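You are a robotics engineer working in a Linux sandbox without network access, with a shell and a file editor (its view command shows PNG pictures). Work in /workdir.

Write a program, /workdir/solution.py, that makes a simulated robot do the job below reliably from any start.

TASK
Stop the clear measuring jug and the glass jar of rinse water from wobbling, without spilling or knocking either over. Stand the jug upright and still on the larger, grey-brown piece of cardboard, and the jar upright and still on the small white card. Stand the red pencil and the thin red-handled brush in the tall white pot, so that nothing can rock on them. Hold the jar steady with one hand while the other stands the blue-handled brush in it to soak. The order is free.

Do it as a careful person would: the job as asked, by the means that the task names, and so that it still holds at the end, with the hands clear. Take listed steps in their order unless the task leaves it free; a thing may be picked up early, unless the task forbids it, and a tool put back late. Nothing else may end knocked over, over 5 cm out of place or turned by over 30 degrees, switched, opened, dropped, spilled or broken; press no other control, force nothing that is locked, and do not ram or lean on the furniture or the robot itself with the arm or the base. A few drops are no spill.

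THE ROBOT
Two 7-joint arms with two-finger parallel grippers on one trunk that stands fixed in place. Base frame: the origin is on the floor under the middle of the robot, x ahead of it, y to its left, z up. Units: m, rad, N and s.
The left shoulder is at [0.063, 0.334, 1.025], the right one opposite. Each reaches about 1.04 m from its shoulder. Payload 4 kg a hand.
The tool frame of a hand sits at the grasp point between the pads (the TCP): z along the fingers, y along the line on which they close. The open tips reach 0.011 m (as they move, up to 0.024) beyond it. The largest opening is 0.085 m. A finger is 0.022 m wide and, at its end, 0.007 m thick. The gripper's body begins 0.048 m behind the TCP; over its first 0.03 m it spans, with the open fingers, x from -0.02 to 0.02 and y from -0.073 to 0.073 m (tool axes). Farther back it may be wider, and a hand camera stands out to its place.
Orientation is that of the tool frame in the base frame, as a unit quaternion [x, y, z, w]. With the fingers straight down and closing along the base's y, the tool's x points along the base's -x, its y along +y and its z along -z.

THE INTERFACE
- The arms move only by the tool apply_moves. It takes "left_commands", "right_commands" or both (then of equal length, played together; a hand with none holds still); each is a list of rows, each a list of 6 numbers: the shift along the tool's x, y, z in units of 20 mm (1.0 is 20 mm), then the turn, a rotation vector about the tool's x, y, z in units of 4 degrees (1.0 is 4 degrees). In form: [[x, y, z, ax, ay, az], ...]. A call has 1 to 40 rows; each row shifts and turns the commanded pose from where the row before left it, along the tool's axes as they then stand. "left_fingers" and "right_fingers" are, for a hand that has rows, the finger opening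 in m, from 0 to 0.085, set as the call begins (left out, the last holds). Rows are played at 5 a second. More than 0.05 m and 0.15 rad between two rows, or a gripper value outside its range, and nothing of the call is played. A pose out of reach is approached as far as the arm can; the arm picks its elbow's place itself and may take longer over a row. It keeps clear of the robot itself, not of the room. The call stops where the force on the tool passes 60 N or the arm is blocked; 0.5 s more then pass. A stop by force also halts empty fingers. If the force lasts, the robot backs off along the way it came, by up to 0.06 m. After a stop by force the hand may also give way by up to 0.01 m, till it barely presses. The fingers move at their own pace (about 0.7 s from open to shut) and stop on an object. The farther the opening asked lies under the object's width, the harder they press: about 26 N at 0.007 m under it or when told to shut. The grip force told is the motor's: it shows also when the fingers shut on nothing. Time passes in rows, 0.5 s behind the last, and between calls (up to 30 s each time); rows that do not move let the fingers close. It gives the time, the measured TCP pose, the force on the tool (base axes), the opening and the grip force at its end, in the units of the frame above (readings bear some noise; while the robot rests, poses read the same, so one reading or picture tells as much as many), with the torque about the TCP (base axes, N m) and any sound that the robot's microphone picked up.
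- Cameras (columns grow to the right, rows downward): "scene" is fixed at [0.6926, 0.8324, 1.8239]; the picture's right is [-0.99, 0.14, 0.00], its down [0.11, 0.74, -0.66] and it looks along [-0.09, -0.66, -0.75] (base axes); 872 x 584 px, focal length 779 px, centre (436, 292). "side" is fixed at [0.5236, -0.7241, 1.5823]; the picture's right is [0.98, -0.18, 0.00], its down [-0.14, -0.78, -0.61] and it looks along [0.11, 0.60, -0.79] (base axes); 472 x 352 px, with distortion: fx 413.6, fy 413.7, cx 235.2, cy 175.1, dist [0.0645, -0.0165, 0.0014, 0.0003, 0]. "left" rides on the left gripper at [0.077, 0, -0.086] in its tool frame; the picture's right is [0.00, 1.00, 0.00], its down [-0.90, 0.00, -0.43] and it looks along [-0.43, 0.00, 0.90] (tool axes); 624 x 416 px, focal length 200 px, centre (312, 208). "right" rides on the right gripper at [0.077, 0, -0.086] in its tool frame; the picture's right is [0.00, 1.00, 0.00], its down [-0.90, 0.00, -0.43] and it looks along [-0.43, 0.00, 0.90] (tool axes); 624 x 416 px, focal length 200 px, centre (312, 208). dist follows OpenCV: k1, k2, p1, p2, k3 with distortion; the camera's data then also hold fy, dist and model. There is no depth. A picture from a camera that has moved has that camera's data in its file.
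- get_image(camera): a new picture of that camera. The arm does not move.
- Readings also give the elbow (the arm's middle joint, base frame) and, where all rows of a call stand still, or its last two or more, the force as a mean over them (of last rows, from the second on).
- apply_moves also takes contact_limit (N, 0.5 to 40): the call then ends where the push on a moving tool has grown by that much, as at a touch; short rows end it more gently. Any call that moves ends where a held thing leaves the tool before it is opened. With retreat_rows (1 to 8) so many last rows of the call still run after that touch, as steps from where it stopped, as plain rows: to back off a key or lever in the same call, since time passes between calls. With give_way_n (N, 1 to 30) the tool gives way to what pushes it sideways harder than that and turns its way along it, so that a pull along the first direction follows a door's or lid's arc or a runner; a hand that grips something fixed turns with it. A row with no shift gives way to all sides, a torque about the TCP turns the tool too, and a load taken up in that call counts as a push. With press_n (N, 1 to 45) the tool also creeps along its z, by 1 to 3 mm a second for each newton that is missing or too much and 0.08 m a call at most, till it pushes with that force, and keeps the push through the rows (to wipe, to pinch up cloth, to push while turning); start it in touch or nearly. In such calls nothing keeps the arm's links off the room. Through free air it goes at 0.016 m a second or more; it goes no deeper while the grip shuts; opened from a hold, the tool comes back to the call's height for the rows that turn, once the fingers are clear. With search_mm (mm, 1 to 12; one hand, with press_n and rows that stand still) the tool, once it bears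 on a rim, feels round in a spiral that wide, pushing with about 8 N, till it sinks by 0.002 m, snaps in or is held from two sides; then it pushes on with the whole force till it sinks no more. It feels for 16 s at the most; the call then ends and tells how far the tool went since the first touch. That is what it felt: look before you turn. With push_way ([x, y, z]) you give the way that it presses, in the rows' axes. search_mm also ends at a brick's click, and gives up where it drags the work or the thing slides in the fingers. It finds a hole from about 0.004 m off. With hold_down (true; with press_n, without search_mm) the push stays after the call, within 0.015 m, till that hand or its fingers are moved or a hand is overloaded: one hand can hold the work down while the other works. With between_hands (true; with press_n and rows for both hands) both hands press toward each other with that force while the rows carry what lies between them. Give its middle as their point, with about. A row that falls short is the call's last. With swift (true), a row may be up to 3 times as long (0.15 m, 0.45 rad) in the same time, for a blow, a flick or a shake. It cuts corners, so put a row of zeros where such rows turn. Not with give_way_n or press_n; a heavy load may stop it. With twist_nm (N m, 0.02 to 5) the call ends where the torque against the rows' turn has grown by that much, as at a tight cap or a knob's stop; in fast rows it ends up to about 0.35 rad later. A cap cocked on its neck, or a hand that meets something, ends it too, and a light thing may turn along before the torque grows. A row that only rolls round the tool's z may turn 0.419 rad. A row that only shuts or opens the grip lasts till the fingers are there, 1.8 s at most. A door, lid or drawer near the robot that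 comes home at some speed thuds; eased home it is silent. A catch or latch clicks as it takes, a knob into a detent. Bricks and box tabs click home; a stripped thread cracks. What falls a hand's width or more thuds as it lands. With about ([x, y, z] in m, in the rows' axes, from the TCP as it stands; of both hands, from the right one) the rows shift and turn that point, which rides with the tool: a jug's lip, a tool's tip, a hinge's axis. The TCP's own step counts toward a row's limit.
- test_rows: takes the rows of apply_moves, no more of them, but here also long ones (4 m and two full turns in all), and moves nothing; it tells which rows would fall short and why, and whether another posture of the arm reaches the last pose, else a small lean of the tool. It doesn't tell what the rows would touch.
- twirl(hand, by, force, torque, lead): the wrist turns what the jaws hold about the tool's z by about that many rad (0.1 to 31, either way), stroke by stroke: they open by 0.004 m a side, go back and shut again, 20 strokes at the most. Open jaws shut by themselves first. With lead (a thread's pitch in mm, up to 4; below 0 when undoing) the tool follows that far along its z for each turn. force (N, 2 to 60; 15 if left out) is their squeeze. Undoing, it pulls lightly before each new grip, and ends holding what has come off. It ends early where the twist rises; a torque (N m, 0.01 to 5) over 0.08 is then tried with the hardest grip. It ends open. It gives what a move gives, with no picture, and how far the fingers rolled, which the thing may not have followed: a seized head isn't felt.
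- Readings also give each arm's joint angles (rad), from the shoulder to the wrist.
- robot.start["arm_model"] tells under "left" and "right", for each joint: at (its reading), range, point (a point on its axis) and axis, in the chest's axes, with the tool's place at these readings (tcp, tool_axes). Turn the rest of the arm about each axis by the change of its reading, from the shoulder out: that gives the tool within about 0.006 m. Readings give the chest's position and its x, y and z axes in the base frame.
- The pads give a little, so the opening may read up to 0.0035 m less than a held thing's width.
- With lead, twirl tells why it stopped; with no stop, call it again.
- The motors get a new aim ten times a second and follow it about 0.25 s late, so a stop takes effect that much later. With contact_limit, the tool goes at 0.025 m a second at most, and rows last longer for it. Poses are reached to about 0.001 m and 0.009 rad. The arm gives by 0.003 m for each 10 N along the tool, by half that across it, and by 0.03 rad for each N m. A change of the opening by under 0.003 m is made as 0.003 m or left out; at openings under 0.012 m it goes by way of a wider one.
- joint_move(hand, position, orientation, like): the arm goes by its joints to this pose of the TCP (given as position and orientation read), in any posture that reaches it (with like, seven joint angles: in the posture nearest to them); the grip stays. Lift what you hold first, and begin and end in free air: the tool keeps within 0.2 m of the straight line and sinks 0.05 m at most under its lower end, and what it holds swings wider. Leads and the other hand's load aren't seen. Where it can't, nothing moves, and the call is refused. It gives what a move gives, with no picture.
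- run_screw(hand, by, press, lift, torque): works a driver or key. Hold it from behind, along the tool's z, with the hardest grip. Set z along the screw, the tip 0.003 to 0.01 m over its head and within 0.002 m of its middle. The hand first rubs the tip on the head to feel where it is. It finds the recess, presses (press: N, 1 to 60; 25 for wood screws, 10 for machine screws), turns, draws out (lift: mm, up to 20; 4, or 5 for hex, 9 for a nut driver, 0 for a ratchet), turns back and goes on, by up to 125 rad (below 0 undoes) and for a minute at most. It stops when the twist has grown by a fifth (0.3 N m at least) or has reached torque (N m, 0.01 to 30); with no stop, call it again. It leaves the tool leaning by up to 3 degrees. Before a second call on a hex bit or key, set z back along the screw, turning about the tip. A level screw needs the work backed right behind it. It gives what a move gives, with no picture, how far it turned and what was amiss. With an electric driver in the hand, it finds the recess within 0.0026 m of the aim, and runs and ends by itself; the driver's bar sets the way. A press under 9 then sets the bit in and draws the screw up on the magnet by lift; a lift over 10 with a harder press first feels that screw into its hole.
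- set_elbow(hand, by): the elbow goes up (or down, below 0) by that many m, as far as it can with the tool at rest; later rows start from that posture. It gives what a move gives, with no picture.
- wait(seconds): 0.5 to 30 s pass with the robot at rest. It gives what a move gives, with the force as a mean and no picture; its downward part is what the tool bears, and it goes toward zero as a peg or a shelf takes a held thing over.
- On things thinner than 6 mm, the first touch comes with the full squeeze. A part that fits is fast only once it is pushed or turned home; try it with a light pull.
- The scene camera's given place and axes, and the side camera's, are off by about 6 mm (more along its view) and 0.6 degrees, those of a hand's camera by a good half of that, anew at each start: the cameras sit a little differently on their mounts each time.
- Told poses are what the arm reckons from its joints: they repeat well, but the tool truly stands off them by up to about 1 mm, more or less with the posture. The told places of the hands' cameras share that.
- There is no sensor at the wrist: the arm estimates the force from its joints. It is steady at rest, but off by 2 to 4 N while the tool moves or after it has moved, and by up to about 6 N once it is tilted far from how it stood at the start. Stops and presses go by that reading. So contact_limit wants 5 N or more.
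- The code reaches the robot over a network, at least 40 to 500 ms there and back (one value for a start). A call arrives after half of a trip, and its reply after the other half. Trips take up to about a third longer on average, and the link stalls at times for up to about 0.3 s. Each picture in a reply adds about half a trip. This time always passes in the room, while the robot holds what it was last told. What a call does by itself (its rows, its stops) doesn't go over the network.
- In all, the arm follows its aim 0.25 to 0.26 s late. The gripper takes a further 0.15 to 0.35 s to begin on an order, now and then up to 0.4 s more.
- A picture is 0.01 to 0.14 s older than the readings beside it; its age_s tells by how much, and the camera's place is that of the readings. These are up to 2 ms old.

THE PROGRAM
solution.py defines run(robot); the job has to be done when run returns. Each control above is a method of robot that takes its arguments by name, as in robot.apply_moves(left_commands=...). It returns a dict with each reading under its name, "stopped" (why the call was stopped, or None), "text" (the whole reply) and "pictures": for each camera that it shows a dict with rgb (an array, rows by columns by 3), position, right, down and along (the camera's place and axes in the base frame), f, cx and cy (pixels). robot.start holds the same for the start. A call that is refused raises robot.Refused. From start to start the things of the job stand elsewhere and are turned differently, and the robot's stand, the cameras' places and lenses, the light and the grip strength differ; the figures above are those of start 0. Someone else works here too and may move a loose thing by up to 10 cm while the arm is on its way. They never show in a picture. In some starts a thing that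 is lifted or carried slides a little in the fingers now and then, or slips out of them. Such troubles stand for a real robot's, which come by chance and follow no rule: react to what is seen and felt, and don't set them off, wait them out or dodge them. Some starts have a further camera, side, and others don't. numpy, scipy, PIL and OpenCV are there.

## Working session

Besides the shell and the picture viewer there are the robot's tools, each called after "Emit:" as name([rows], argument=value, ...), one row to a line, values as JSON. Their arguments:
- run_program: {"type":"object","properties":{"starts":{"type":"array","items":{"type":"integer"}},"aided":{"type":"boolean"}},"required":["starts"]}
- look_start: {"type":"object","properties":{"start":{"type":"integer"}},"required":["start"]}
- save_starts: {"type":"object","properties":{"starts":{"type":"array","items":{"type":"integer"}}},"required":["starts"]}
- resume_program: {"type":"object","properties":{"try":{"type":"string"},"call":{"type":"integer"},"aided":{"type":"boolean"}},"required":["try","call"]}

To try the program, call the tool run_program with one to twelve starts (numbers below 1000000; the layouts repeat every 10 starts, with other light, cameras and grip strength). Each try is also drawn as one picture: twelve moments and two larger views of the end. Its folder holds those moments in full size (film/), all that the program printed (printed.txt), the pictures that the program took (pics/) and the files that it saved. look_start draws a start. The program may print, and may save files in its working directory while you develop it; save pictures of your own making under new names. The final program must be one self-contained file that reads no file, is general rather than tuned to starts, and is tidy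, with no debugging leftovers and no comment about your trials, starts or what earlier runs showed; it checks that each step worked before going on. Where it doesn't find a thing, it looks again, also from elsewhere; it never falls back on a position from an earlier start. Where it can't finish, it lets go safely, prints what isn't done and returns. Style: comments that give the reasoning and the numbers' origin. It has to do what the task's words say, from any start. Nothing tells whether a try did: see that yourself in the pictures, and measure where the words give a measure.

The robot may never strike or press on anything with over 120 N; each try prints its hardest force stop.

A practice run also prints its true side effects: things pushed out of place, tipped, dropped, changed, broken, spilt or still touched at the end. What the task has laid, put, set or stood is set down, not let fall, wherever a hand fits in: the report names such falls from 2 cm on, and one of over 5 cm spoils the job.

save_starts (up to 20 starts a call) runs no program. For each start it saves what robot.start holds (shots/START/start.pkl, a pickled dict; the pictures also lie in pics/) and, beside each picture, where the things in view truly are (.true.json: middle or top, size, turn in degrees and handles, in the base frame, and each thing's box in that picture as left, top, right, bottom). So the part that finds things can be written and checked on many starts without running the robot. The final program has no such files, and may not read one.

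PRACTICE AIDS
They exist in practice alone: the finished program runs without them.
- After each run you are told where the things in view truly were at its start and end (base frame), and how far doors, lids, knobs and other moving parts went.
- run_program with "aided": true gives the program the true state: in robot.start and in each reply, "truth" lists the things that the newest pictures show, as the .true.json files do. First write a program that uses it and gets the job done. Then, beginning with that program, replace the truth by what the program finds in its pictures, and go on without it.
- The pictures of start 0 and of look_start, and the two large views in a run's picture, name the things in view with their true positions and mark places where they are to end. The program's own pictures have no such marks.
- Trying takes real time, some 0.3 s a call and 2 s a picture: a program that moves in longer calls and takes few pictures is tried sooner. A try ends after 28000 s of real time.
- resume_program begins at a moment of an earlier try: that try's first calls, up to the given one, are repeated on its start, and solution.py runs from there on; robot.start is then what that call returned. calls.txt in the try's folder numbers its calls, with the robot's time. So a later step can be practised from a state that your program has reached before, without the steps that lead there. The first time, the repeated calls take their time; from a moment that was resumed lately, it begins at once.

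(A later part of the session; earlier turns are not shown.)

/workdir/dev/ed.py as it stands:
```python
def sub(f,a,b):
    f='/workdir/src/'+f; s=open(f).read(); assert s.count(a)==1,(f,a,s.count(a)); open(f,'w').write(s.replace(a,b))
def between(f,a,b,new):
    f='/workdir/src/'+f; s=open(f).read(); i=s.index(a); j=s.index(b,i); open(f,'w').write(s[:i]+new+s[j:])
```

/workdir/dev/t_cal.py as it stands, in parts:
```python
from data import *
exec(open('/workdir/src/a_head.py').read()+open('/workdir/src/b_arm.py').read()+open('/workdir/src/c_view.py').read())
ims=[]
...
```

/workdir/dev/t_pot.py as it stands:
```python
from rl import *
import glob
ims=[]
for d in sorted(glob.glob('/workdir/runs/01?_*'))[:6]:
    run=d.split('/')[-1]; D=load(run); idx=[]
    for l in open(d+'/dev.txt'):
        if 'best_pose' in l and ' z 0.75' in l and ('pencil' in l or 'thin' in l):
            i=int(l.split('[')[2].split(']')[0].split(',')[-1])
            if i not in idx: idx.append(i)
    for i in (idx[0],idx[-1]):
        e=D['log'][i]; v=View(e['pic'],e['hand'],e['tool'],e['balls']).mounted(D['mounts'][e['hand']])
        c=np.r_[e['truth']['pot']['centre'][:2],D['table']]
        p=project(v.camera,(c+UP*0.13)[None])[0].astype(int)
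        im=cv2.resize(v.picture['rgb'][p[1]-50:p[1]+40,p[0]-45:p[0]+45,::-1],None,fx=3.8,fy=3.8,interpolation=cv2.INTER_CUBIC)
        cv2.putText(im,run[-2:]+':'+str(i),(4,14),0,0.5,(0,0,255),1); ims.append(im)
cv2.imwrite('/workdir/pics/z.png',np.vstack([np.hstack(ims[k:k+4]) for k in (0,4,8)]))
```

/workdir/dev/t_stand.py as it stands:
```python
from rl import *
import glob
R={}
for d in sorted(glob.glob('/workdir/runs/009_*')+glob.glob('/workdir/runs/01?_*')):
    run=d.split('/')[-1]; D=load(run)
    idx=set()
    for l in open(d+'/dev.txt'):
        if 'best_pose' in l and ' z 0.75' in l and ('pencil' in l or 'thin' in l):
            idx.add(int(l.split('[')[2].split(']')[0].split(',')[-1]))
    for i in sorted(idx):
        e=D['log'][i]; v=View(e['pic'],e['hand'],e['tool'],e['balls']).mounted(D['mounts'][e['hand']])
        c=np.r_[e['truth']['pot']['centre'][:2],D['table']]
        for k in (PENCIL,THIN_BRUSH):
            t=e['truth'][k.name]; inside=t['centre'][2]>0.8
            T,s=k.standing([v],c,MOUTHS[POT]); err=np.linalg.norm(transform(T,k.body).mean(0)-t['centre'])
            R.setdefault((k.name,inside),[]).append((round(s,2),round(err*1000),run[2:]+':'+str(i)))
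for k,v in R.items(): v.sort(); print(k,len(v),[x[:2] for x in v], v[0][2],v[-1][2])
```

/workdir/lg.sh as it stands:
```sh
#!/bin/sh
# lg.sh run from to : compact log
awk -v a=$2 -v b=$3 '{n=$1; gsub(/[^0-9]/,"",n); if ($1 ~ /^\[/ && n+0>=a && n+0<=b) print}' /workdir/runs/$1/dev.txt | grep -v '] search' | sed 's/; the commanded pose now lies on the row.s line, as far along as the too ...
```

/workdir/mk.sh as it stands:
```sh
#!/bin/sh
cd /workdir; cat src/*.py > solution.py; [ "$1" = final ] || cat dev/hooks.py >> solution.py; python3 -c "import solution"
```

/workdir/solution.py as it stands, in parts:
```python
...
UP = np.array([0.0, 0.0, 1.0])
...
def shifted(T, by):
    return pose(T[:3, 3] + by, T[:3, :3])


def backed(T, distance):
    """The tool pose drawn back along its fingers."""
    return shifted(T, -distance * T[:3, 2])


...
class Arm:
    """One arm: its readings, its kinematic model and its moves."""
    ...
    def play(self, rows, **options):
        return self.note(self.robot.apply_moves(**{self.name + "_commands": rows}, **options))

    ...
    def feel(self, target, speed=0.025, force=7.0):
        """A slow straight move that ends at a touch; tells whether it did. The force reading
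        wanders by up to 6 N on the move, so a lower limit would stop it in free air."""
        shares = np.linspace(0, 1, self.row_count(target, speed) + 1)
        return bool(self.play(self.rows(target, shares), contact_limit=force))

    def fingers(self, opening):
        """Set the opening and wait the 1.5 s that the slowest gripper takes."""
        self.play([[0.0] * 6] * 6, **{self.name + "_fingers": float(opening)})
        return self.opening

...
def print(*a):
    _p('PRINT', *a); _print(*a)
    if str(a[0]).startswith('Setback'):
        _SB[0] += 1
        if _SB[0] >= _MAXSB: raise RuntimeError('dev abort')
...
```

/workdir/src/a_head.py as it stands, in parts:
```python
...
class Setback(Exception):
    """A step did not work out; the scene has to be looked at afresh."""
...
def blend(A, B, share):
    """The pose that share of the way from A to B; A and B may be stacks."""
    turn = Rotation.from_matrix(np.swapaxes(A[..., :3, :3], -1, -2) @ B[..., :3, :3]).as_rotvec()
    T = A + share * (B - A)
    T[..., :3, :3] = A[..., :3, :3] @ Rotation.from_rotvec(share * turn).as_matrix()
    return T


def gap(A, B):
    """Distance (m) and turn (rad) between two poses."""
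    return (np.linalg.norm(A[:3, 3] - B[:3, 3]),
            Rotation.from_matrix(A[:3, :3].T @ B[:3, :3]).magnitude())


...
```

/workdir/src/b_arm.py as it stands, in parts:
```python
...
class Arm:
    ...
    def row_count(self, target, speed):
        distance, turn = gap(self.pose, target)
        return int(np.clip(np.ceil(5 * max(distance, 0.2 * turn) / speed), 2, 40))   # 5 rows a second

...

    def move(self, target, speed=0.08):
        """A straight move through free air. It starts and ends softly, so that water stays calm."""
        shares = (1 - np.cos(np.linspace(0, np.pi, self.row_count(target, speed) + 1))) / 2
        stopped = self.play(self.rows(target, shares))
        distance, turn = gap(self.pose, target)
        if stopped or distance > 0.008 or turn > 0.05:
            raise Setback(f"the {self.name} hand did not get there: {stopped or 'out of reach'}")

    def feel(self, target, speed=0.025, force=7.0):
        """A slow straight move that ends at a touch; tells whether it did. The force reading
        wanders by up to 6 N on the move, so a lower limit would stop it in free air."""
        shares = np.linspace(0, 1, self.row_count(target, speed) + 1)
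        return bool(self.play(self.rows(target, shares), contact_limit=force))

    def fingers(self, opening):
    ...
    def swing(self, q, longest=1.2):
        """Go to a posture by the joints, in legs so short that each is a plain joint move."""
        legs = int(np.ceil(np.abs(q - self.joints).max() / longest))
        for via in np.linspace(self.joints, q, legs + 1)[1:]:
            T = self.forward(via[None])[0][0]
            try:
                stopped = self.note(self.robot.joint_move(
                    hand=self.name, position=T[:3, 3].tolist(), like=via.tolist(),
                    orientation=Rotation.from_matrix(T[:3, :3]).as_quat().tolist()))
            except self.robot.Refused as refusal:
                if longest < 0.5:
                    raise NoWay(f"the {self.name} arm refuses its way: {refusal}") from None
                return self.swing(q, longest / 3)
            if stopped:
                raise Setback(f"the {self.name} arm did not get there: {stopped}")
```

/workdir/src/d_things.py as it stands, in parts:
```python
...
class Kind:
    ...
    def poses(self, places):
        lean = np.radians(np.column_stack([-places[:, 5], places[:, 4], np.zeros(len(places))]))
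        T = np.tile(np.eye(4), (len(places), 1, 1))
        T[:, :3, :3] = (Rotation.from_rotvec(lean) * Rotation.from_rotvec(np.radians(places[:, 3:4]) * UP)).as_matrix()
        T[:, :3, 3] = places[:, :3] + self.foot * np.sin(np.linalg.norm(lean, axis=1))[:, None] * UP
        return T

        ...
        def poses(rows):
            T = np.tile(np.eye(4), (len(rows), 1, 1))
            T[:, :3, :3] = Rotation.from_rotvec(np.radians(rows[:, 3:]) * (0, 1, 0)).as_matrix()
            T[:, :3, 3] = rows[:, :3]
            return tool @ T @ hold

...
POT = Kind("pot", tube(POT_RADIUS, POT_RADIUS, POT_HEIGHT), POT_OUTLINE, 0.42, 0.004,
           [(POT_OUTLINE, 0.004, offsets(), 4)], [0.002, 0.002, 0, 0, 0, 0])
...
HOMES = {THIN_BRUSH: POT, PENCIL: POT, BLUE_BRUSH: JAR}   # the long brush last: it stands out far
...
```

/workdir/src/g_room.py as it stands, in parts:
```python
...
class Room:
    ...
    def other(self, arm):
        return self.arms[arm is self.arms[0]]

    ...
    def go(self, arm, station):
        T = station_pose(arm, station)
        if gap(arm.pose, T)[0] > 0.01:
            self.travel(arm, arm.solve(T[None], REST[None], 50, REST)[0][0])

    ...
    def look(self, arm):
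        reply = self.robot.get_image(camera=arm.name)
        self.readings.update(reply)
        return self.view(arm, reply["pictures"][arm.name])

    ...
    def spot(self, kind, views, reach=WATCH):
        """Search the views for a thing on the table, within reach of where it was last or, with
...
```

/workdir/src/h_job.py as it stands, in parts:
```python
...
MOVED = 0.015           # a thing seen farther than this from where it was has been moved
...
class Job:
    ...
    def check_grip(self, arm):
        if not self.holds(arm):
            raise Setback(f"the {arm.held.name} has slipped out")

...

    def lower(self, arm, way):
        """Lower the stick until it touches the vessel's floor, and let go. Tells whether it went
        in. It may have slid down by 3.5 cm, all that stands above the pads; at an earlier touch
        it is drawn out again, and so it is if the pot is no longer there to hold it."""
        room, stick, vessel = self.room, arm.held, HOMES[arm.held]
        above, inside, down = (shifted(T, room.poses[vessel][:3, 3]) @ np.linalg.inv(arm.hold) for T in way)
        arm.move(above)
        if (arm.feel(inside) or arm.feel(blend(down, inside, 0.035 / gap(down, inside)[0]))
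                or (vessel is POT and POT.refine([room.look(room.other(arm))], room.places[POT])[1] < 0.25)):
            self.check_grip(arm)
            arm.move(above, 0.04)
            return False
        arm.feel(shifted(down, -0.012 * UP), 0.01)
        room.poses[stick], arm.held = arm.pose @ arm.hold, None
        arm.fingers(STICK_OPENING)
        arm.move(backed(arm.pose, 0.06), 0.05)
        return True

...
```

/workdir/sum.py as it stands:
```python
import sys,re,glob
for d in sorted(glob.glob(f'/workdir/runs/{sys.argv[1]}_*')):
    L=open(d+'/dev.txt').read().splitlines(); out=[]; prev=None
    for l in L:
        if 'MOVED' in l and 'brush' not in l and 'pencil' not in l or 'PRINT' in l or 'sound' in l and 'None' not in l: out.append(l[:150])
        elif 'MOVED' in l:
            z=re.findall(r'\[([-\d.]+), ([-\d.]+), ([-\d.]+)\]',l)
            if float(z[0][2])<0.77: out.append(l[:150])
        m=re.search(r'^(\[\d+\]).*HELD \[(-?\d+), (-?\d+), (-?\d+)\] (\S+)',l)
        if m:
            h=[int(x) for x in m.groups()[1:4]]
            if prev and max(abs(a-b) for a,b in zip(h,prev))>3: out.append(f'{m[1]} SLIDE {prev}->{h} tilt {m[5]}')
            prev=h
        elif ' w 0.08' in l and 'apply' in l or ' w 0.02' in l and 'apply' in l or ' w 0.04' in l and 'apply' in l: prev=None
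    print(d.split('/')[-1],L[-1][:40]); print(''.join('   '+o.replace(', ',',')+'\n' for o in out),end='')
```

Emit:
run_program(starts=[20,21,22,23,24,25,26,27], aided=true)

```text
start 20: the program ran to its end; ended at 475 s after 180 calls; force stops 0; side effects: none; picture: runs/011_start20/film.png
truly, at the start (base frame, m): measuring jug middle [0.539, -0.015, 0.829], turned -90.0 degrees; cardboard test panel middle [0.509, 0.177, 0.751], turned -164.0 degrees; rinse jar middle [0.725, -0.18, 0.792], turned -90.0 degrees; white name card middle [0.822, -0.031, 0.751], turned 148.0 degrees; pencil middle [0.55, 0.0, 0.754], turned -90.0 degrees; brush pot middle [0.546, -0.443, 0.812], turned 65.0 degrees; round paint brush middle [0.69, -0.184, 0.753], turned -90.0 degrees; flat paint brush middle [0.678, 0.214, 0.754], turned -81.0 degrees
truly, at the end (base frame, m): measuring jug middle [0.508, 0.162, 0.825], turned -90.0 degrees; cardboard test panel middle [0.509, 0.177, 0.751], turned -164.0 degrees; rinse jar middle [0.822, -0.031, 0.794], turned -90.0 degrees; white name card middle [0.822, -0.031, 0.751], turned 148.0 degrees; pencil middle [0.557, -0.443, 0.841], turned 141.0 degrees; brush pot middle [0.546, -0.443, 0.812], turned 65.0 degrees; round paint brush middle [0.528, -0.447, 0.847], turned -163.0 degrees; flat paint brush middle [0.84, 0.002, 0.865], turned -123.0 degrees
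truly, parts that move: gun turret turns from 0 (shut) to 70 (open) degrees: -0 at the start, -0 to -0 on the way, -0 at the end; dryer switch slides from 0 (shut) to 22 (open) mm: -0 at the start, -0 to -0 on the way, -0 at the end; glue gun trigger slides from 0 (shut) to 11 (open) mm: -0 at the start, -0 to -0 on the way, -0 at the end; hot glue stick in the gun slides from 0 (shut) to 46 (open) mm: 0 at the start, 0 to 0 on the way, 0 at the end

start 21: the program ran to its end; ended at 487 s after 181 calls; force stops 0; side effects: none; picture: runs/011_start21/film.png
truly, at the start (base frame, m): measuring jug middle [0.489, -0.065, 0.829], turned -90.0 degrees; cardboard test panel middle [0.429, 0.111, 0.751], turned 175.0 degrees; rinse jar middle [0.675, -0.23, 0.792], turned -90.0 degrees; white name card middle [0.729, -0.044, 0.751], turned 4.0 degrees; pencil middle [0.5, -0.05, 0.754], turned -90.0 degrees; brush pot middle [0.444, -0.339, 0.812], turned 29.0 degrees; round paint brush middle [0.64, -0.234, 0.753], turned -90.0 degrees; flat paint brush middle [0.586, 0.23, 0.754], turned 101.0 degrees; red flag middle [0.784, 0.262, 0.938], turned -96.0 degrees
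truly, at the end (base frame, m): measuring jug middle [0.43, 0.096, 0.825], turned -89.0 degrees; cardboard test panel middle [0.429, 0.111, 0.751], turned 175.0 degrees; rinse jar middle [0.731, -0.046, 0.794], turned -91.0 degrees; white name card middle [0.729, -0.044, 0.751], turned 4.0 degrees; pencil middle [0.445, -0.339, 0.841], turned 95.0 degrees; brush pot middle [0.444, -0.339, 0.812], turned 29.0 degrees; round paint brush middle [0.435, -0.355, 0.848], turned -102.0 degrees; flat paint brush middle [0.742, -0.01, 0.864], turned -109.0 degrees
truly, parts that move: gun turret turns from 0 (shut) to 70 (open) degrees: -0 at the start, -0 to -0 on the way, -0 at the end; dryer switch slides from 0 (shut) to 22 (open) mm: -0 at the start, -0 to -0 on the way, -0 at the end; glue gun trigger slides from 0 (shut) to 11 (open) mm: -0 at the start, -0 to -0 on the way, -0 at the end; top desk drawer slides from 0 (shut) to 360 (open) mm: 0 at the start, 0 to 0 on the way, 0 at the end

start 22: the program ran to its end; ended at 712 s after 259 calls; force stops 0; side effects: none; picture: runs/011_start22/film.png
truly, at the start (base frame, m): measuring jug middle [0.439, -0.015, 0.829], turned -90.0 degrees; cardboard test panel middle [0.433, 0.36, 0.751], turned -112.0 degrees; rinse jar middle [0.625, -0.18, 0.792], turned -90.0 degrees; white name card middle [0.845, 0.018, 0.751], turned -146.0 degrees; pencil middle [0.45, 0.0, 0.754], turned -90.0 degrees; brush pot middle [0.483, -0.443, 0.812], turned 75.0 degrees; round paint brush middle [0.59, -0.184, 0.753], turned -90.0 degrees; flat paint brush middle [0.623, 0.095, 0.754], turned -90.0 degrees; red paint pot cap middle [0.71, -0.215, 0.798], turned -90.0 degrees; dryer switch middle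 [0.715, -0.416, 0.8], slid to -0.0 (shut 0.0, open 0.022); red paint pot middle [0.71, -0.215, 0.775], turned -90.0 degrees
truly, at the end (base frame, m): measuring jug middle [0.432, 0.346, 0.825], turned -96.0 degrees; cardboard test panel middle [0.433, 0.36, 0.751], turned -112.0 degrees; rinse jar middle [0.848, 0.016, 0.794], turned -90.0 degrees; white name card middle [0.845, 0.018, 0.751], turned -146.0 degrees; pencil middle [0.474, -0.429, 0.84], turned 147.0 degrees; brush pot middle [0.483, -0.443, 0.812], turned 75.0 degrees; round paint brush middle [0.471, -0.457, 0.847], turned -132.0 degrees; flat paint brush middle [0.883, 0.028, 0.864], turned -162.0 degrees
truly, parts that move: dryer switch slides from 0 (shut) to 22 (open) mm: -0 at the start, -0 to -0 on the way, -0 at the end; gun turret turns from 0 (shut) to 70 (open) degrees: -0 at the start, -0 to -0 on the way, -0 at the end; glue gun trigger slides from 0 (shut) to 11 (open) mm: -0 at the start, -0 to -0 on the way, -0 at the end; glue gun switch slides from 0 (shut) to 12 (open) mm: 0 at the start, 0 to 0 on the way, 0 at the end; hot glue stick in the gun slides from 0 (shut) to 46 (open) mm: 0 at the start, 0 to 0 on the way, 0 at the end
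Setback: the right hand did not get there: stopped in row 9 (right hand): the held thing left the tool; the commanded pose is now the measured one.
Setback: the left arm did not get there: stopped (left hand): the held thing left the tool; the commanded pose is now the measured one.

start 23: the program ran to its end; ended at 781 s after 269 calls; force stops 0; side effects: none; picture: runs/011_start23/film.png
truly, at the start (base frame, m): measuring jug middle [0.539, 0.035, 0.829], turned -90.0 degrees; cardboard test panel middle [0.528, 0.265, 0.751], turned 23.0 degrees; rinse jar middle [0.725, -0.13, 0.792], turned -90.0 degrees; white name card middle [0.953, 0.044, 0.751], turned -6.0 degrees; pencil middle [0.55, 0.05, 0.754], turned -90.0 degrees; brush pot middle [0.502, -0.258, 0.812], turned -68.0 degrees; round paint brush middle [0.69, -0.134, 0.753], turned -90.0 degrees; flat paint brush middle [0.71, 0.237, 0.754], turned 83.0 degrees
truly, at the end (base frame, m): measuring jug middle [0.529, 0.252, 0.825], turned -90.0 degrees; cardboard test panel middle [0.528, 0.265, 0.751], turned 23.0 degrees; rinse jar middle [0.956, 0.045, 0.794], turned -87.0 degrees; white name card middle [0.953, 0.044, 0.751], turned -6.0 degrees; pencil middle [0.511, -0.252, 0.841], turned 119.0 degrees; brush pot middle [0.502, -0.258, 0.812], turned -68.0 degrees; round paint brush middle [0.493, -0.275, 0.848], turned -116.0 degrees; flat paint brush middle [0.992, 0.054, 0.863], turned -164.0 degrees
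truly, parts that move: gun turret turns from 0 (shut) to 70 (open) degrees: -0 at the start, -0 to -0 on the way, -0 at the end; dryer switch slides from 0 (shut) to 22 (open) mm: -0 at the start, -0 to -0 on the way, -0 at the end; glue gun trigger slides from 0 (shut) to 11 (open) mm: -0 at the start, -0 to -0 on the way, -0 at the end; glue gun switch slides from 0 (shut) to 12 (open) mm: 0 at the start, 0 to 0 on the way, 0 at the end; top desk drawer slides from 0 (shut) to 360 (open) mm: 0 at the start, 0 to 0 on the way, 0 at the end; hot glue stick in the gun slides from 0 (shut) to 46 (open) mm: 0 at the start, 0 to 0 on the way, 0 at the end
Setback: the left hand did not get there: stopped in row 9 (left hand): the held thing left the tool; the commanded pose is now the measured one.
Setback: the left arm did not get there: stopped (left hand): the held thing left the tool; the commanded pose is now the measured one.

start 24: the program ran to its end; ended at 568 s after 218 calls; force stops 0; side effects: none; picture: runs/011_start24/film.png
truly, at the start (base frame, m): measuring jug middle [0.489, -0.015, 0.829], turned -90.0 degrees; cardboard test panel middle [0.443, 0.335, 0.751], turned 18.0 degrees; rinse jar middle [0.675, -0.18, 0.792], turned -90.0 degrees; white name card middle [0.895, -0.022, 0.751], turned -100.0 degrees; pencil middle [0.5, 0.0, 0.754], turned -90.0 degrees; brush pot middle [0.424, -0.29, 0.812], turned -86.0 degrees; round paint brush middle [0.64, -0.184, 0.753], turned -90.0 degrees; flat paint brush middle [0.624, 0.378, 0.754], turned 97.0 degrees
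truly, at the end (base frame, m): measuring jug middle [0.445, 0.321, 0.825], turned -94.0 degrees; cardboard test panel middle [0.443, 0.335, 0.751], turned 18.0 degrees; rinse jar middle [0.895, -0.019, 0.794], turned -86.0 degrees; white name card middle [0.895, -0.022, 0.751], turned -100.0 degrees; pencil middle [0.419, -0.301, 0.838], turned -116.0 degrees; brush pot middle [0.424, -0.29, 0.812], turned -86.0 degrees; round paint brush middle [0.427, -0.308, 0.847], turned -79.0 degrees; flat paint brush middle [0.932, -0.018, 0.864], turned -177.0 degrees
truly, parts that move: gun turret turns from 0 (shut) to 70 (open) degrees: -0 at the start, -0 to -0 on the way, -0 at the end; dryer switch slides from 0 (shut) to 22 (open) mm: -0 at the start, -0 to -0 on the way, -0 at the end; glue gun switch slides from 0 (shut) to 12 (open) mm: 0 at the start, 0 to 0 on the way, 0 at the end; glue gun trigger slides from 0 (shut) to 11 (open) mm: -0 at the start, -0 to -0 on the way, -0 at the end; top desk drawer slides from 0 (shut) to 360 (open) mm: 0 at the start, 0 to 0 on the way, 0 at the end
Setback: the left hand did not get there: out of reach.

start 25: the program ran to its end; ended at 520 s after 186 calls; force stops 0; side effects: none; picture: runs/011_start25/film.png
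truly, at the start (base frame, m): measuring jug middle [0.489, -0.065, 0.829], turned -90.0 degrees; cardboard test panel middle [0.494, 0.315, 0.751], turned 65.0 degrees; rinse jar middle [0.675, -0.23, 0.792], turned -90.0 degrees; white name card middle [0.633, -0.067, 0.751], turned -171.0 degrees; pencil middle [0.5, -0.05, 0.754], turned -90.0 degrees; brush pot middle [0.458, -0.448, 0.812], turned 139.0 degrees; round paint brush middle [0.64, -0.234, 0.753], turned -90.0 degrees; flat paint brush middle [0.65, 0.114, 0.754], turned 100.0 degrees; red flag middle [0.784, 0.262, 0.938], turned -96.0 degrees
truly, at the end (base frame, m): measuring jug middle [0.496, 0.302, 0.825], turned -89.0 degrees; cardboard test panel middle [0.494, 0.315, 0.751], turned 65.0 degrees; rinse jar middle [0.633, -0.065, 0.794], turned -89.0 degrees; white name card middle [0.633, -0.067, 0.751], turned -171.0 degrees; pencil middle [0.453, -0.458, 0.84], turned -136.0 degrees; brush pot middle [0.458, -0.448, 0.812], turned 139.0 degrees; round paint brush middle [0.448, -0.464, 0.848], turned -115.0 degrees; flat paint brush middle [0.664, -0.045, 0.864], turned -149.0 degrees
truly, parts that move: gun turret turns from 0 (shut) to 70 (open) degrees: -0 at the start, -0 to -0 on the way, -0 at the end; dryer switch slides from 0 (shut) to 22 (open) mm: -0 at the start, -0 to -0 on the way, -0 at the end; glue gun trigger slides from 0 (shut) to 11 (open) mm: -0 at the start, -0 to -0 on the way, -0 at the end; hot glue stick in the gun slides from 0 (shut) to 46 (open) mm: 0 at the start, 0 to 0 on the way, 0 at the end

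start 26: the program ran to its end; ended at 532 s after 180 calls; force stops 0; side effects: none; picture: runs/011_start26/film.png
truly, at the start (base frame, m): measuring jug middle [0.539, -0.015, 0.829], turned -90.0 degrees; cardboard test panel middle [0.501, 0.202, 0.751], turned 167.0 degrees; rinse jar middle [0.725, -0.18, 0.792], turned -90.0 degrees; white name card middle [0.78, -0.026, 0.751], turned -171.0 degrees; pencil middle [0.55, 0.0, 0.754], turned -90.0 degrees; brush pot middle [0.646, -0.369, 0.812], turned -23.0 degrees; round paint brush middle [0.69, -0.184, 0.753], turned -90.0 degrees; flat paint brush middle [0.645, 0.312, 0.754], turned 95.0 degrees
truly, at the end (base frame, m): measuring jug middle [0.503, 0.189, 0.825], turned -87.0 degrees; cardboard test panel middle [0.501, 0.202, 0.751], turned 167.0 degrees; rinse jar middle [0.778, -0.025, 0.794], turned -89.0 degrees; white name card middle [0.78, -0.026, 0.751], turned -171.0 degrees; pencil middle [0.637, -0.356, 0.839], turned 156.0 degrees; brush pot middle [0.646, -0.369, 0.812], turned -23.0 degrees; round paint brush middle [0.628, -0.372, 0.848], turned -170.0 degrees; flat paint brush middle [0.777, 0.013, 0.864], turned -90.0 degrees
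truly, parts that move: gun turret turns from 0 (shut) to 70 (open) degrees: -0 at the start, -0 to -0 on the way, -0 at the end; dryer switch slides from 0 (shut) to 22 (open) mm: -0 at the start, -0 to -0 on the way, -0 at the end; glue gun trigger slides from 0 (shut) to 11 (open) mm: -0 at the start, -0 to -0 on the way, -0 at the end; hot glue stick in the gun slides from 0 (shut) to 46 (open) mm: 0 at the start, 0 to 0 on the way, 0 at the end; middle desk drawer slides from 0 (shut) to 360 (open) mm: 0 at the start, 0 to 0 on the way, 0 at the end

start 27: the program ran to its end; ended at 506 s after 190 calls; force stops 0; side effects: none; picture: runs/011_start27/film.png
truly, at the start (base frame, m): measuring jug middle [0.439, -0.065, 0.829], turned -90.0 degrees; cardboard test panel middle [0.409, 0.115, 0.751], turned -172.0 degrees; rinse jar middle [0.625, -0.23, 0.792], turned -90.0 degrees; white name card middle [0.762, -0.024, 0.751], turned 175.0 degrees; pencil middle [0.45, -0.05, 0.754], turned -90.0 degrees; brush pot middle [0.474, -0.358, 0.812], turned -99.0 degrees; round paint brush middle [0.59, -0.234, 0.753], turned -90.0 degrees; flat paint brush middle [0.547, 0.133, 0.754], turned 106.0 degrees; red flag middle [0.734, 0.262, 0.938], turned -96.0 degrees; shot glass of paint middle [0.629, 0.324, 0.775], turned -90.0 degrees; cardboard ship middle [0.735, 0.284, 0.843], turned -96.0 degrees; gun turret middle [0.743, 0.371, 0.849], turned to -0.0 degrees (shut 0.0, open 70.0)
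truly, at the end (base frame, m): measuring jug middle [0.409, 0.101, 0.825], turned -91.0 degrees; cardboard test panel middle [0.409, 0.115, 0.751], turned -172.0 degrees; rinse jar middle [0.761, -0.022, 0.794], turned -105.0 degrees; white name card middle [0.762, -0.024, 0.751], turned 175.0 degrees; pencil middle [0.474, -0.357, 0.841], turned -52.0 degrees; brush pot middle [0.474, -0.358, 0.812], turned -99.0 degrees; round paint brush middle [0.477, -0.339, 0.848], turned 82.0 degrees; flat paint brush middle [0.773, 0.014, 0.865], turned -111.0 degrees
truly, parts that move: gun turret turns from 0 (shut) to 70 (open) degrees: -0 at the start, -0 to -0 on the way, -0 at the end; dryer switch slides from 0 (shut) to 22 (open) mm: -0 at the start, -0 to -0 on the way, -0 at the end; glue gun trigger slides from 0 (shut) to 11 (open) mm: -0 at the start, -0 to -0 on the way, -0 at the end; glue gun switch slides from 0 (shut) to 12 (open) mm: 0 at the start, 0 to 0 on the way, 0 at the end
```

```bash
cd /workdir && python3 sum.py 011 | cut -c1-120; grep -h potcheck runs/011_*/dev.txt | awk '{printf "%s ", $3}'; echo; for r in 22 23 24; do for n in $(grep PRINT runs/011_start$r/dev.txt | sed 's/\[\([0-9]*\)\].*/\1/'); do echo == $r; ./lg.sh 011_start$r $((n-2)) $((n+1)) | grep -v "choose\|PRINT" | sed 's/; the commanded pose is now the measured one//'; done; done
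```

```text
011_start20 [180] real 875 cpu 57
011_start21 [181] real 905 cpu 66
011_start22 [259] real 1193 cpu 105
   [77] PRINT Setback: the right hand did not get there: stopped in row 9 (right hand): the held thing left the tool; th
   [110] SLIDE [-57,0,21]->[-87,0,77] tilt 18
   [110] PRINT Setback: the left arm did not get there: stopped (left hand): the held thing left the tool; the commanded
011_start23 [269] real 1285 cpu 102
   [58] SLIDE [-11,0,9]->[-18,-1,12] tilt 7
   [112] PRINT Setback: the left hand did not get there: stopped in row 9 (left hand): the held thing left the tool; the
   [186] SLIDE [-57,0,21]->[-274,70,287] tilt 36
   [186] PRINT Setback: the left arm did not get there: stopped (left hand): the held thing left the tool; the commanded
011_start24 [218] real 970 cpu 78
   [160] PRINT Setback: the left hand did not get there: out of reach.
011_start25 [186] real 923 cpu 67
011_start26 [180] real 970 cpu 60
   [26] MOVED measuring jug [0.539,-0.015,0.829] [0.51,-0.017,0.826] -90.0 -90.0
011_start27 [190] real 921 cpu 61
0.63 0.74 0.72 0.61 0.61 0.72 0.68 0.38 0.56 0.52 0.68 0.58 0.65 0.66 0.73 0.70 
== 22
[75] apply r t=203  589,-233,775 F 0,1,0 w 0.0264 
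[76] apply r t=205  589,-233,775 F 0,1,0 w 0.0053 
[77] apply r t=208  589,-234,840 F -1,0,-0 w 0.0 the held thing left the tool HELD [-45,0,87] 0 0.75
[78] apply r t=210  589,-234,840 F -1,0,-0 w 0.026 
== 22
[108] apply l t=293  451,-58,775 F 0,1,0 w 0.0077 
[109] apply l t=296  452,-57,840 F -0,-0,-2 w 0.0073  HELD [-57,0,21] 1 0.815
[110] joint l t=298  444,-173,851 F -0,0,-1 w 0.0 q 7,8,-3,14,1,7,6 stopped (left hand): the held thing left the tool; the commanded pose is now the m
[111] apply l t=300  445,-171,851 F 0,-1,-0 w 0.026 
== 23
[110] apply l t=324  554,-6,775 F -1,-0,2 w 0.0258 
[111] apply l t=326  554,-6,775 F -1,-0,2 w 0.0071 
[112] apply l t=329  554,-5,838 F -0,-1,1 w 0.0 the held thing left the tool HELD [-55,2,84] 36 0.748
[113] apply l t=332  554,-6,838 F -0,-1,0 w 0.0258 
== 23
[184] apply l t=535  551,-7,775 F -1,-1,3 w 0.0068 
[185] apply l t=538  551,-7,840 F -0,-1,1 w 0.0068  HELD [-57,0,21] 27 0.814
[186] joint l t=542  645,-287,1113 F 1,0,2 w 0.0 q 3,8,-7,12,-1,0,7 stopped (left hand): the held thing left the tool; the commanded pose is now the m
[187] apply l t=546  645,-287,1113 F 0,-0,2 w 0.0853 
== 24
[158] apply l t=422  873,22,959 F 1,2,1 w 0.026 
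[159] apply r t=425  899,-21,806 F -1,2,-0 w 0.0852 
[160] apply r t=427  800,-31,852 F -1,1,0 w 0.0852 
[161] apply l t=430  873,22,959 F 1,2,1 w 0.0848 
```

```bash
cd /workdir && ./lg.sh 011_start23 183 232 | grep -v "choose\|view\|joint [lr] .* w 0.08" | cut -c1-130 | head -24; echo; ./lg.sh 011_start23 50 62 | grep -v "choose\|view" | cut -c1-130; echo; ./lg.sh 011_start24 150 160 | grep -v "choose\|view"| cut -c1-130
```

```text
[183] apply l t=532  551,-7,775 F -1,-1,2 w 0.0258 
[184] apply l t=535  551,-7,775 F -1,-1,3 w 0.0068 
[185] apply l t=538  551,-7,840 F -0,-1,1 w 0.0068  HELD [-57,0,21] 27 0.814
[186] joint l t=542  645,-287,1113 F 1,0,2 w 0.0 q 3,8,-7,12,-1,0,7 stopped (left hand): the held thing left the tool; the command
[186] PRINT Setback: the left arm did not get there: stopped (left hand): the held thing left the tool; the commanded pose is now 
[187] apply l t=546  645,-287,1113 F 0,-0,2 w 0.0853 
[207] spot jug True [0.532,0.267,0.751,88.998,-1.0,0.0] err [1.3,0.0] tilt 0
[207] spot jar True [0.957,0.045,0.751,0.0] err [1.3,0.2] tilt 0
[207] spot pot True [0.502,-0.257,0.751,0.0] err [0.3,1.3] tilt 0
[207] spot cardboard True [0.529,0.266,0.751,21.25] err [1.3,1.4] tilt 0
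[207] spot white card True [0.953,0.046,0.751,176.0] err [-0.4,1.5] tilt 0
[207] spot blue brush False
[207] spot thin brush False
[207] spot pencil True [0.68,-0.382,0.755,284.0] err [1.3,-2.0,0.7] tilt 36
[209] best_pose blue brush [53] 0.87 [-0.0,0.13,0.99] z 0.756 err [-13.5,2.8,18.4] tilt 59
[214] best_pose thin brush [54] 0.43 [-0.11,-0.2,0.97] z 0.757 err [0.5,4.1,0.9] tilt 100
[220] spot pencil True [0.678,-0.378,0.755,284.5] err [0.2,2.1,0.7] tilt 36
[221] apply r t=648  714,-521,840 F -0,1,-1 w 0.0258 
[222] apply r t=651 lim 714,-516,785 F 0,1,-0 w 0.0258 
[223] apply r t=655 lim 714,-516,774 F 0,1,-0 w 0.0258 TOUCH
[224] apply r t=656  714,-516,775 F 0,0,-1 w 0.0258 
[225] apply r t=659  714,-516,775 F 0,0,-1 w 0.0071 
[226] apply r t=662  714,-516,840 F 1,-0,-1 w 0.0071  HELD [-54,1,21] 33 0.814
[227] joint r t=667  898,-281,1095 F -1,2,-1 w 0.0071 q 3,7,4,12,-9,3,-2  HELD [-55,0,21] 89 1.01

[50] apply l t=149 lim 724,-130,806 F -1,-1,4 w 0.0853 
[51] apply l t=152  724,-130,807 F -0,-1,3 w 0.0629 
[52] apply l t=155  725,-130,836 F 0,-1,0 w 0.0629  HELD [-12,-1,10] 0 0.779
[53] best_pose jar [19] 0.71 [-0.04,0.01,1.0] z 0.778 err [3.8,-0.4] tilt 0
[54] apply l t=160  697,0,837 F 1,-1,1 w 0.0629  HELD [-11,-1,9] 0 0.78
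[55] best_pose jar [20] 0.74 [-0.08,0.02,1.0] z 0.78 err [5.7,-1.2] tilt 0
[56] apply l t=164  825,24,837 F -1,-1,1 w 0.0629  HELD [-11,0,9] 0 0.78
[57] best_pose jar [21] 0.73 [-0.03,0.01,1.0] z 0.78 err [3.9,-0.2] tilt 0
[58] apply l t=168  952,45,837 F -1,-1,1 w 0.0626  HELD [-18,-1,12] 7 0.769
[59] best_pose jar [22] 0.75 [-0.09,0.02,1.0] z 0.773 err [3.8,-0.2] tilt 7
[60] apply l t=171  957,44,845 F -0,-1,-0 w 0.0626  HELD [-18,0,11] 2 0.78
[61] best_pose jar [23] 0.82 [-0.01,0.0,1.0] z 0.78 err [1.4,-0.3] tilt 2
[61] spot white card False
[62] apply l t=178 lim 958,43,816 F -0,0,4 w 0.0626 TOUCH HELD [-18,-1,11] 2 0.751

[150] spot jar True [0.899,-0.021,0.75,0.0] err [4.4,-0.6] tilt 0
[151] apply r t=404 lim 899,-21,805 F -1,2,1 w 0.0852 
[152] apply r t=406  899,-21,806 F -0,2,0 w 0.0636 
[153] apply l t=407  946,-4,1080 F -1,1,1 w 0.0056  HELD [-83,1,21] 77 0.872
[154] apply l t=410 lim 930,-5,1023 F 3,2,4 w 0.0056  HELD [-83,0,21] 77 0.815
[155] apply l t=412 lim 927,-6,992 F 0,3,4 w 0.0056  HELD [-83,1,21] 77 0.784
[156] apply l t=418 lim 927,-6,959 F 2,2,10 w 0.0056  HELD [-83,1,19] 76 0.753
[157] apply l t=420  927,-6,959 F 1,3,1 w 0.026 
[158] apply l t=422  873,22,959 F 1,2,1 w 0.026 
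[159] apply r t=425  899,-21,806 F -1,2,-0 w 0.0852 
[160] apply r t=427  800,-31,852 F -1,1,0 w 0.0852 
[160] PRINT Setback: the left hand did not get there: out of reach.
```

```bash
cd /workdir && sed -n '184,188p' runs/011_start23/calls.txt | cut -c1-300; sed -n '158,162p' runs/011_start24/calls.txt | cut -c1-300; ls runs/011_start23; for r in 16:010 22:011 23:011; do grep -h "spot \(pencil\|thin\)" runs/${r#*:}_start${r%:*}/dev.txt | cut -c1-90 | awk '!s[$3 $5 $6]++' | head -8; echo; done
```

```text
184 534.8 s apply_moves
185 537.5 s apply_moves
186 542.5 s joint_move
187 545.5 s apply_moves
188 548.7 s joint_move
158 422.4 s apply_moves
159 424.8 s apply_moves
160 426.9 s apply_moves
161 429.5 s apply_moves
162 432.1 s joint_move
calls.txt
dev.txt
film
film.png
log.pkl
pics
printed.txt
solution.py
[23] spot thin brush True [0.69, -0.091, 0.753, 270.125, 0.0, 0.0] err [0.0, -1.1, 0.1] ti
[23] spot pencil True [0.551, 0.083, 0.754, 269.375, 0.0, 0.0] err [0.2, -3.2, -0.1] tilt 
[97] spot pencil True [0.549, 0.086, 0.754, 270.625, 0.0, 0.0] err [-0.4, 0.0, -0.1] tilt 
[126] spot thin brush False
[126] spot pencil True [0.549, 0.081, 0.754, -88.314, 0.0, 0.0] err [-0.2, -3.4, -0.1] til
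[170] spot pencil True [0.549, 0.083, 0.754, -87.939, 0.0, 0.0] err [-0.4, -0.6, -0.1] til

[22] spot thin brush True [0.59, -0.089, 0.753, 270.0, 0.0, 0.0] err [-0.2, 0.1, -0.1] til
[22] spot pencil True [0.45, 0.083, 0.754, 270.125, 0.0, 0.0] err [0.2, -3.1, -0.3] tilt 0
[71] spot thin brush True [0.588, -0.091, 0.753, 270.25, 0.0, 0.0] err [-1.8, -1.1, -0.1] 
[101] spot pencil True [0.45, 0.082, 0.754, 270.625, 0.0, 0.0] err [-0.1, -3.5, -0.3] tilt
[103] spot pencil True [0.449, 0.086, 0.754, 271.0, 0.0, 0.0] err [-0.1, -0.1, -0.3] tilt 
[133] spot pencil True [0.443, -0.028, 0.754, -88.466, 0.0, 0.0] err [-0.5, -3.7, -0.3] ti
[178] spot thin brush True [0.587, -0.094, 0.753, -89.47, 0.0, 0.0] err [-1.3, -0.3, -0.1]
[213] spot pencil True [0.444, -0.024, 0.754, -89.341, 0.0, 0.0] err [-1.2, -0.4, -0.3] ti

[22] spot thin brush True [0.691, -0.038, 0.754, 269.875, 0.0, 0.0] err [0.4, 1.6, 1.0] ti
[22] spot pencil True [0.551, 0.135, 0.755, 269.875, 0.0, 0.0] err [0.7, -0.9, 0.7] tilt 0
[73] spot thin brush True [0.689, -0.036, 0.754, 270.25, 0.0, 0.0] err [-0.2, 3.7, 1.0] ti
[106] spot pencil True [0.554, 0.137, 0.755, 270.125, 0.0, 0.0] err [0.8, 1.3, 0.7] tilt 0
[135] spot thin brush False
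[179] spot pencil True [0.549, 0.136, 0.755, -89.47, 0.0, 0.0] err [-1.9, 0.3, 0.7] tilt 3
[207] spot pencil True [0.68, -0.382, 0.755, 284.0, 0.0, 0.0] err [1.3, -2.0, 0.7] tilt 36
[220] spot pencil True [0.678, -0.378, 0.755, 284.5, 0.0, 0.0] err [0.2, 2.1, 0.7] tilt 36
```

```bash
cd /workdir && cat src/*.py > solution.py && cat >> solution.py <<'E'

def run(robot):
    readings = dict(robot.start)
    print([k for k in readings if k not in ('pictures','arm_model')])
    class R: pass
    arm = Arm.__new__(Arm); arm.robot, arm.name, arm.readings = robot, 'left', readings
    def show(): print('|'.join(l for l in readings['text'].splitlines() if not l.startswith(('right','chest')))[:900])
    T = shifted(arm.pose, -0.047 * UP); print(T[:3,3], T[:3,2])
    rows = arm.rows(T, np.linspace(0,1,25))
    print(robot.test_rows(left_commands=rows)['text'][:500])
    arm.feel(T, 0.01); show()
    arm.fingers(0.026); show()
    T = backed(arm.pose, 0.06); print(T[:3,3])
    arm.play(arm.rows(T, np.linspace(0,1,7))); show()
E
```

```text
(no output)
```

Emit:
resume_program(try="011_start24", call=155)

```text
start 24: the program ran to its end; ended at 422 s after 4 calls; force stops 0; side effects: rinse jar is still touched; picture: runs/012_start24/film.png
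truly, at the start (base frame, m): measuring jug middle [0.489, -0.015, 0.829], turned -90.0 degrees; cardboard test panel middle [0.443, 0.335, 0.751], turned 18.0 degrees; rinse jar middle [0.675, -0.18, 0.792], turned -90.0 degrees; white name card middle [0.895, -0.022, 0.751], turned -100.0 degrees; pencil middle [0.5, 0.0, 0.754], turned -90.0 degrees; brush pot middle [0.424, -0.29, 0.812], turned -86.0 degrees; round paint brush middle [0.64, -0.184, 0.753], turned -90.0 degrees; flat paint brush middle [0.624, 0.378, 0.754], turned 97.0 degrees
truly, at the end (base frame, m): measuring jug middle [0.445, 0.321, 0.825], turned -94.0 degrees; cardboard test panel middle [0.443, 0.335, 0.751], turned 18.0 degrees; rinse jar middle [0.895, -0.019, 0.794], turned -86.0 degrees; white name card middle [0.895, -0.022, 0.751], turned -100.0 degrees; pencil middle [0.419, -0.301, 0.838], turned -116.0 degrees; brush pot middle [0.424, -0.29, 0.812], turned -86.0 degrees; round paint brush middle [0.427, -0.308, 0.847], turned -79.0 degrees; flat paint brush middle [0.932, -0.019, 0.864], turned -180.0 degrees; green paint bottle middle [0.96, -0.135, 0.801], turned -90.0 degrees; green paint bottle cap middle [0.96, -0.135, 0.85], turned -90.0 degrees; grey paint pot cap middle [0.87, -0.2, 0.798], turned -90.0 degrees; grey paint pot middle [0.87, -0.2, 0.775], turned -90.0 degrees; sponge middle [1.08, 0.0, 0.766]; empty shot glass middle [0.74, -0.125, 0.775], turned -90.0 degrees; red paint pot cap middle [0.76, -0.215, 0.798], turned -90.0 degrees; red paint pot middle [0.76, -0.215, 0.775], turned -90.0 degrees
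truly, parts that move: gun turret turns from 0 (shut) to 70 (open) degrees: -0 at the start, -0 to -0 on the way, -0 at the end; dryer switch slides from 0 (shut) to 22 (open) mm: -0 at the start, -0 to -0 on the way, -0 at the end; glue gun trigger slides from 0 (shut) to 11 (open) mm: -0 at the start, -0 to -0 on the way, -0 at the end; top desk drawer slides from 0 (shut) to 360 (open) mm: 0 at the start, 0 to 0 on the way, 0 at the end
['stopped', 'text', 'time_s', 'left_position', 'left_orientation', 'left_contact_force', 'left_wrist_torque', 'left_width', 'left_grip_force', 'left_joint angles', 'left_elbow', 'right_position', 'right_orientation', 'right_contact_force', 'right_wrist_torque', 'right_width', 'right_grip_force', 'right_joint angles', 'right_elbow', "left joints allow a turn about the tool's z of", 'chest position', 'chest axes']
[ 0.9269 -0.0066  0.9447] [ 0.84412965 -0.48925166 -0.21926684]
every row is in reach
time_s: 418.1|left_position: [0.9275, -0.0053, 0.9597]|left_orientation: [0.764, -0.145, 0.595, 0.206]|left_contact_force: [0.7, 1.8, 3.4]|left_wrist_torque: [-0.27, 0.43, -0.09]|left_width: 0.0056|left_grip_force: 30.1|left_joint angles: [0.04, 1.213, -0.628, 1.066, 0.22, -0.339, 0.264]|left_elbow: [0.4529, 0.3211, 1.1758]|left joints allow a turn about the tool's z of: [6.109, -6.109]|stopped in row 24 (left hand): the force on the tool changed by as much as was asked; the commanded pose now lies on the row's line, as far along as the tool got
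time_s: 420.4|left_position: [0.9264, -0.0061, 0.9591]|left_orientation: [0.766, -0.147, 0.59, 0.208]|left_contact_force: [-0.4, 1.8, 2.3]|left_mean force: [-0.01, 1.86, 2.57]|left_wrist_torque: [-0.19, 0.44, -0.02]|left_width: 0.026|left_grip_force: 0.1|left_joint angles: [0.035, 1.213, -0.639, 1.063, 0.232, -0.319, 0.26]|left_elbow: [0.4531, 0.3231, 1.176]|left joints allow a turn about the tool's z of: [6.109, -6.109]
[0.87582261 0.02343496 0.97212359]
time_s: 422.3|left_position: [0.8761, 0.0237, 0.9728]|left_orientation: [0.766, -0.147, 0.59, 0.208]|left_contact_force: [0.6, 1.5, 1.5]|left_wrist_torque: [-0.3, 0.23, -0.03]|left_width: 0.026|left_grip_force: 0.1|left_joint angles: [-0.049, 1.093, -0.635, 1.34, 0.209, -0.459, 0.26]|left_elbow: [0.431, 0.355, 1.2219]|left joints allow a turn about the tool's z of: [4.538, -6.109]
```

```bash
cd /workdir/dev; python3 - <<'E'
from ed import *
between('b_arm.py',"    def move(self","    def feel(",'''    def move(self, target, speed=0.08):
        """A straight move through free air. It starts and ends softly, so that water stays calm.
        Rows count from the commanded pose, which an arm that was held back has not reached; a
        second move makes up for that."""
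        for _ in range(2):
            shares = (1 - np.cos(np.linspace(0, np.pi, self.row_count(target, speed) + 1))) / 2
            if stopped := self.play(self.rows(target, shares)):
                raise Setback(f"the {self.name} hand has been stopped ({stopped})")
            distance, turn = gap(self.pose, target)
            if distance < 0.005 and turn < 0.05:
                return
        raise Setback(f"the {self.name} hand can't reach its aim")

''')
sub('b_arm.py','''f"the {self.name} arm did not get there: {stopped}"''','''f"the {self.name} arm has been stopped ({stopped})"''')
f='h_job.py'
between(f,"    def lower(self","        room.poses[stick], arm.held",'''    def lower(self, arm, way):
        """Lower the stick until it touches the vessel's floor, and let go. Tells whether it went
        in. It may have slid down by 3.5 cm, all that stands above the pads; at an earlier touch
        it is drawn out again, and so it is if the pot has been moved meanwhile."""
        room, stick, vessel = self.room, arm.held, HOMES[arm.held]
        target = room.poses[vessel]
        above, inside, down = (shifted(T, target[:3, 3]) @ np.linalg.inv(arm.hold) for T in way)
        arm.move(above)
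        touched = arm.feel(inside) or arm.feel(blend(down, inside, 0.035 / gap(down, inside)[0]))
        if vessel is POT:
            room.spot(POT, [room.look(room.other(arm))])
        if touched or gap(target, room.poses[vessel])[0] > MOVED:
            self.check_grip(arm)
            arm.move(above, 0.04)
            return False
        arm.feel(shifted(down, -0.012 * UP), 0.01)
''')
E
cd ..; ./mk.sh; cd dev; sed -i "s#glob.glob('/workdir/runs/009_\*')+glob.glob('/workdir/runs/01?_\*')#glob.glob('/workdir/runs/'+sys.argv[1]+'_*')#" t_stand.py; python3 t_stand.py 011; sed -i "s#runs/01?_\*#runs/011_*#; s/p\[1\]-50:p\[1\]+40/p[1]-60:p[1]+30/" t_pot.py; python3 t_pot.py
```

```text
('pencil', False) 9 [(0.64, 316), (0.65, 321), (0.73, 285), (0.79, 458), (0.8, 329), (0.81, 316), (0.83, 394), (0.85, 397), (0.9, 340)] 1_start27:26 1_start22:51
('thin brush', True) 25 [(0.44, 4), (0.46, 4), (0.47, 4), (0.48, 4), (0.49, 5), (0.49, 6), (0.51, 6), (0.55, 10), (0.57, 6), (0.6, 7), (0.61, 10), (0.63, 3), (0.63, 3), (0.63, 3), (0.63, 9), (0.64, 3), (0.64, 4), (0.65, 12), (0.66, 3), (0.66, 5), (0.66, 8), (0.73, 4), (0.74, 3), (0.76, 3), (0.83, 10)] 1_start23:54 1_start25:27
('pencil', True) 16 [(0.74, 6), (0.77, 3), (0.77, 17), (0.78, 0), (0.79, 4), (0.79, 17), (0.79, 25), (0.8, 3), (0.83, 24), (0.84, 16), (0.84, 22), (0.85, 12), (0.87, 15), (0.88, 16), (0.9, 25), (0.9, 27)] 1_start26:39 1_start22:55Traceback (most recent call last):
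  File "/workdir/dev/t_pot.py", line 10, in <module>
    for i in (idx[0],idx[-1]):
              ~~~^^^
IndexError: list index out of range
```

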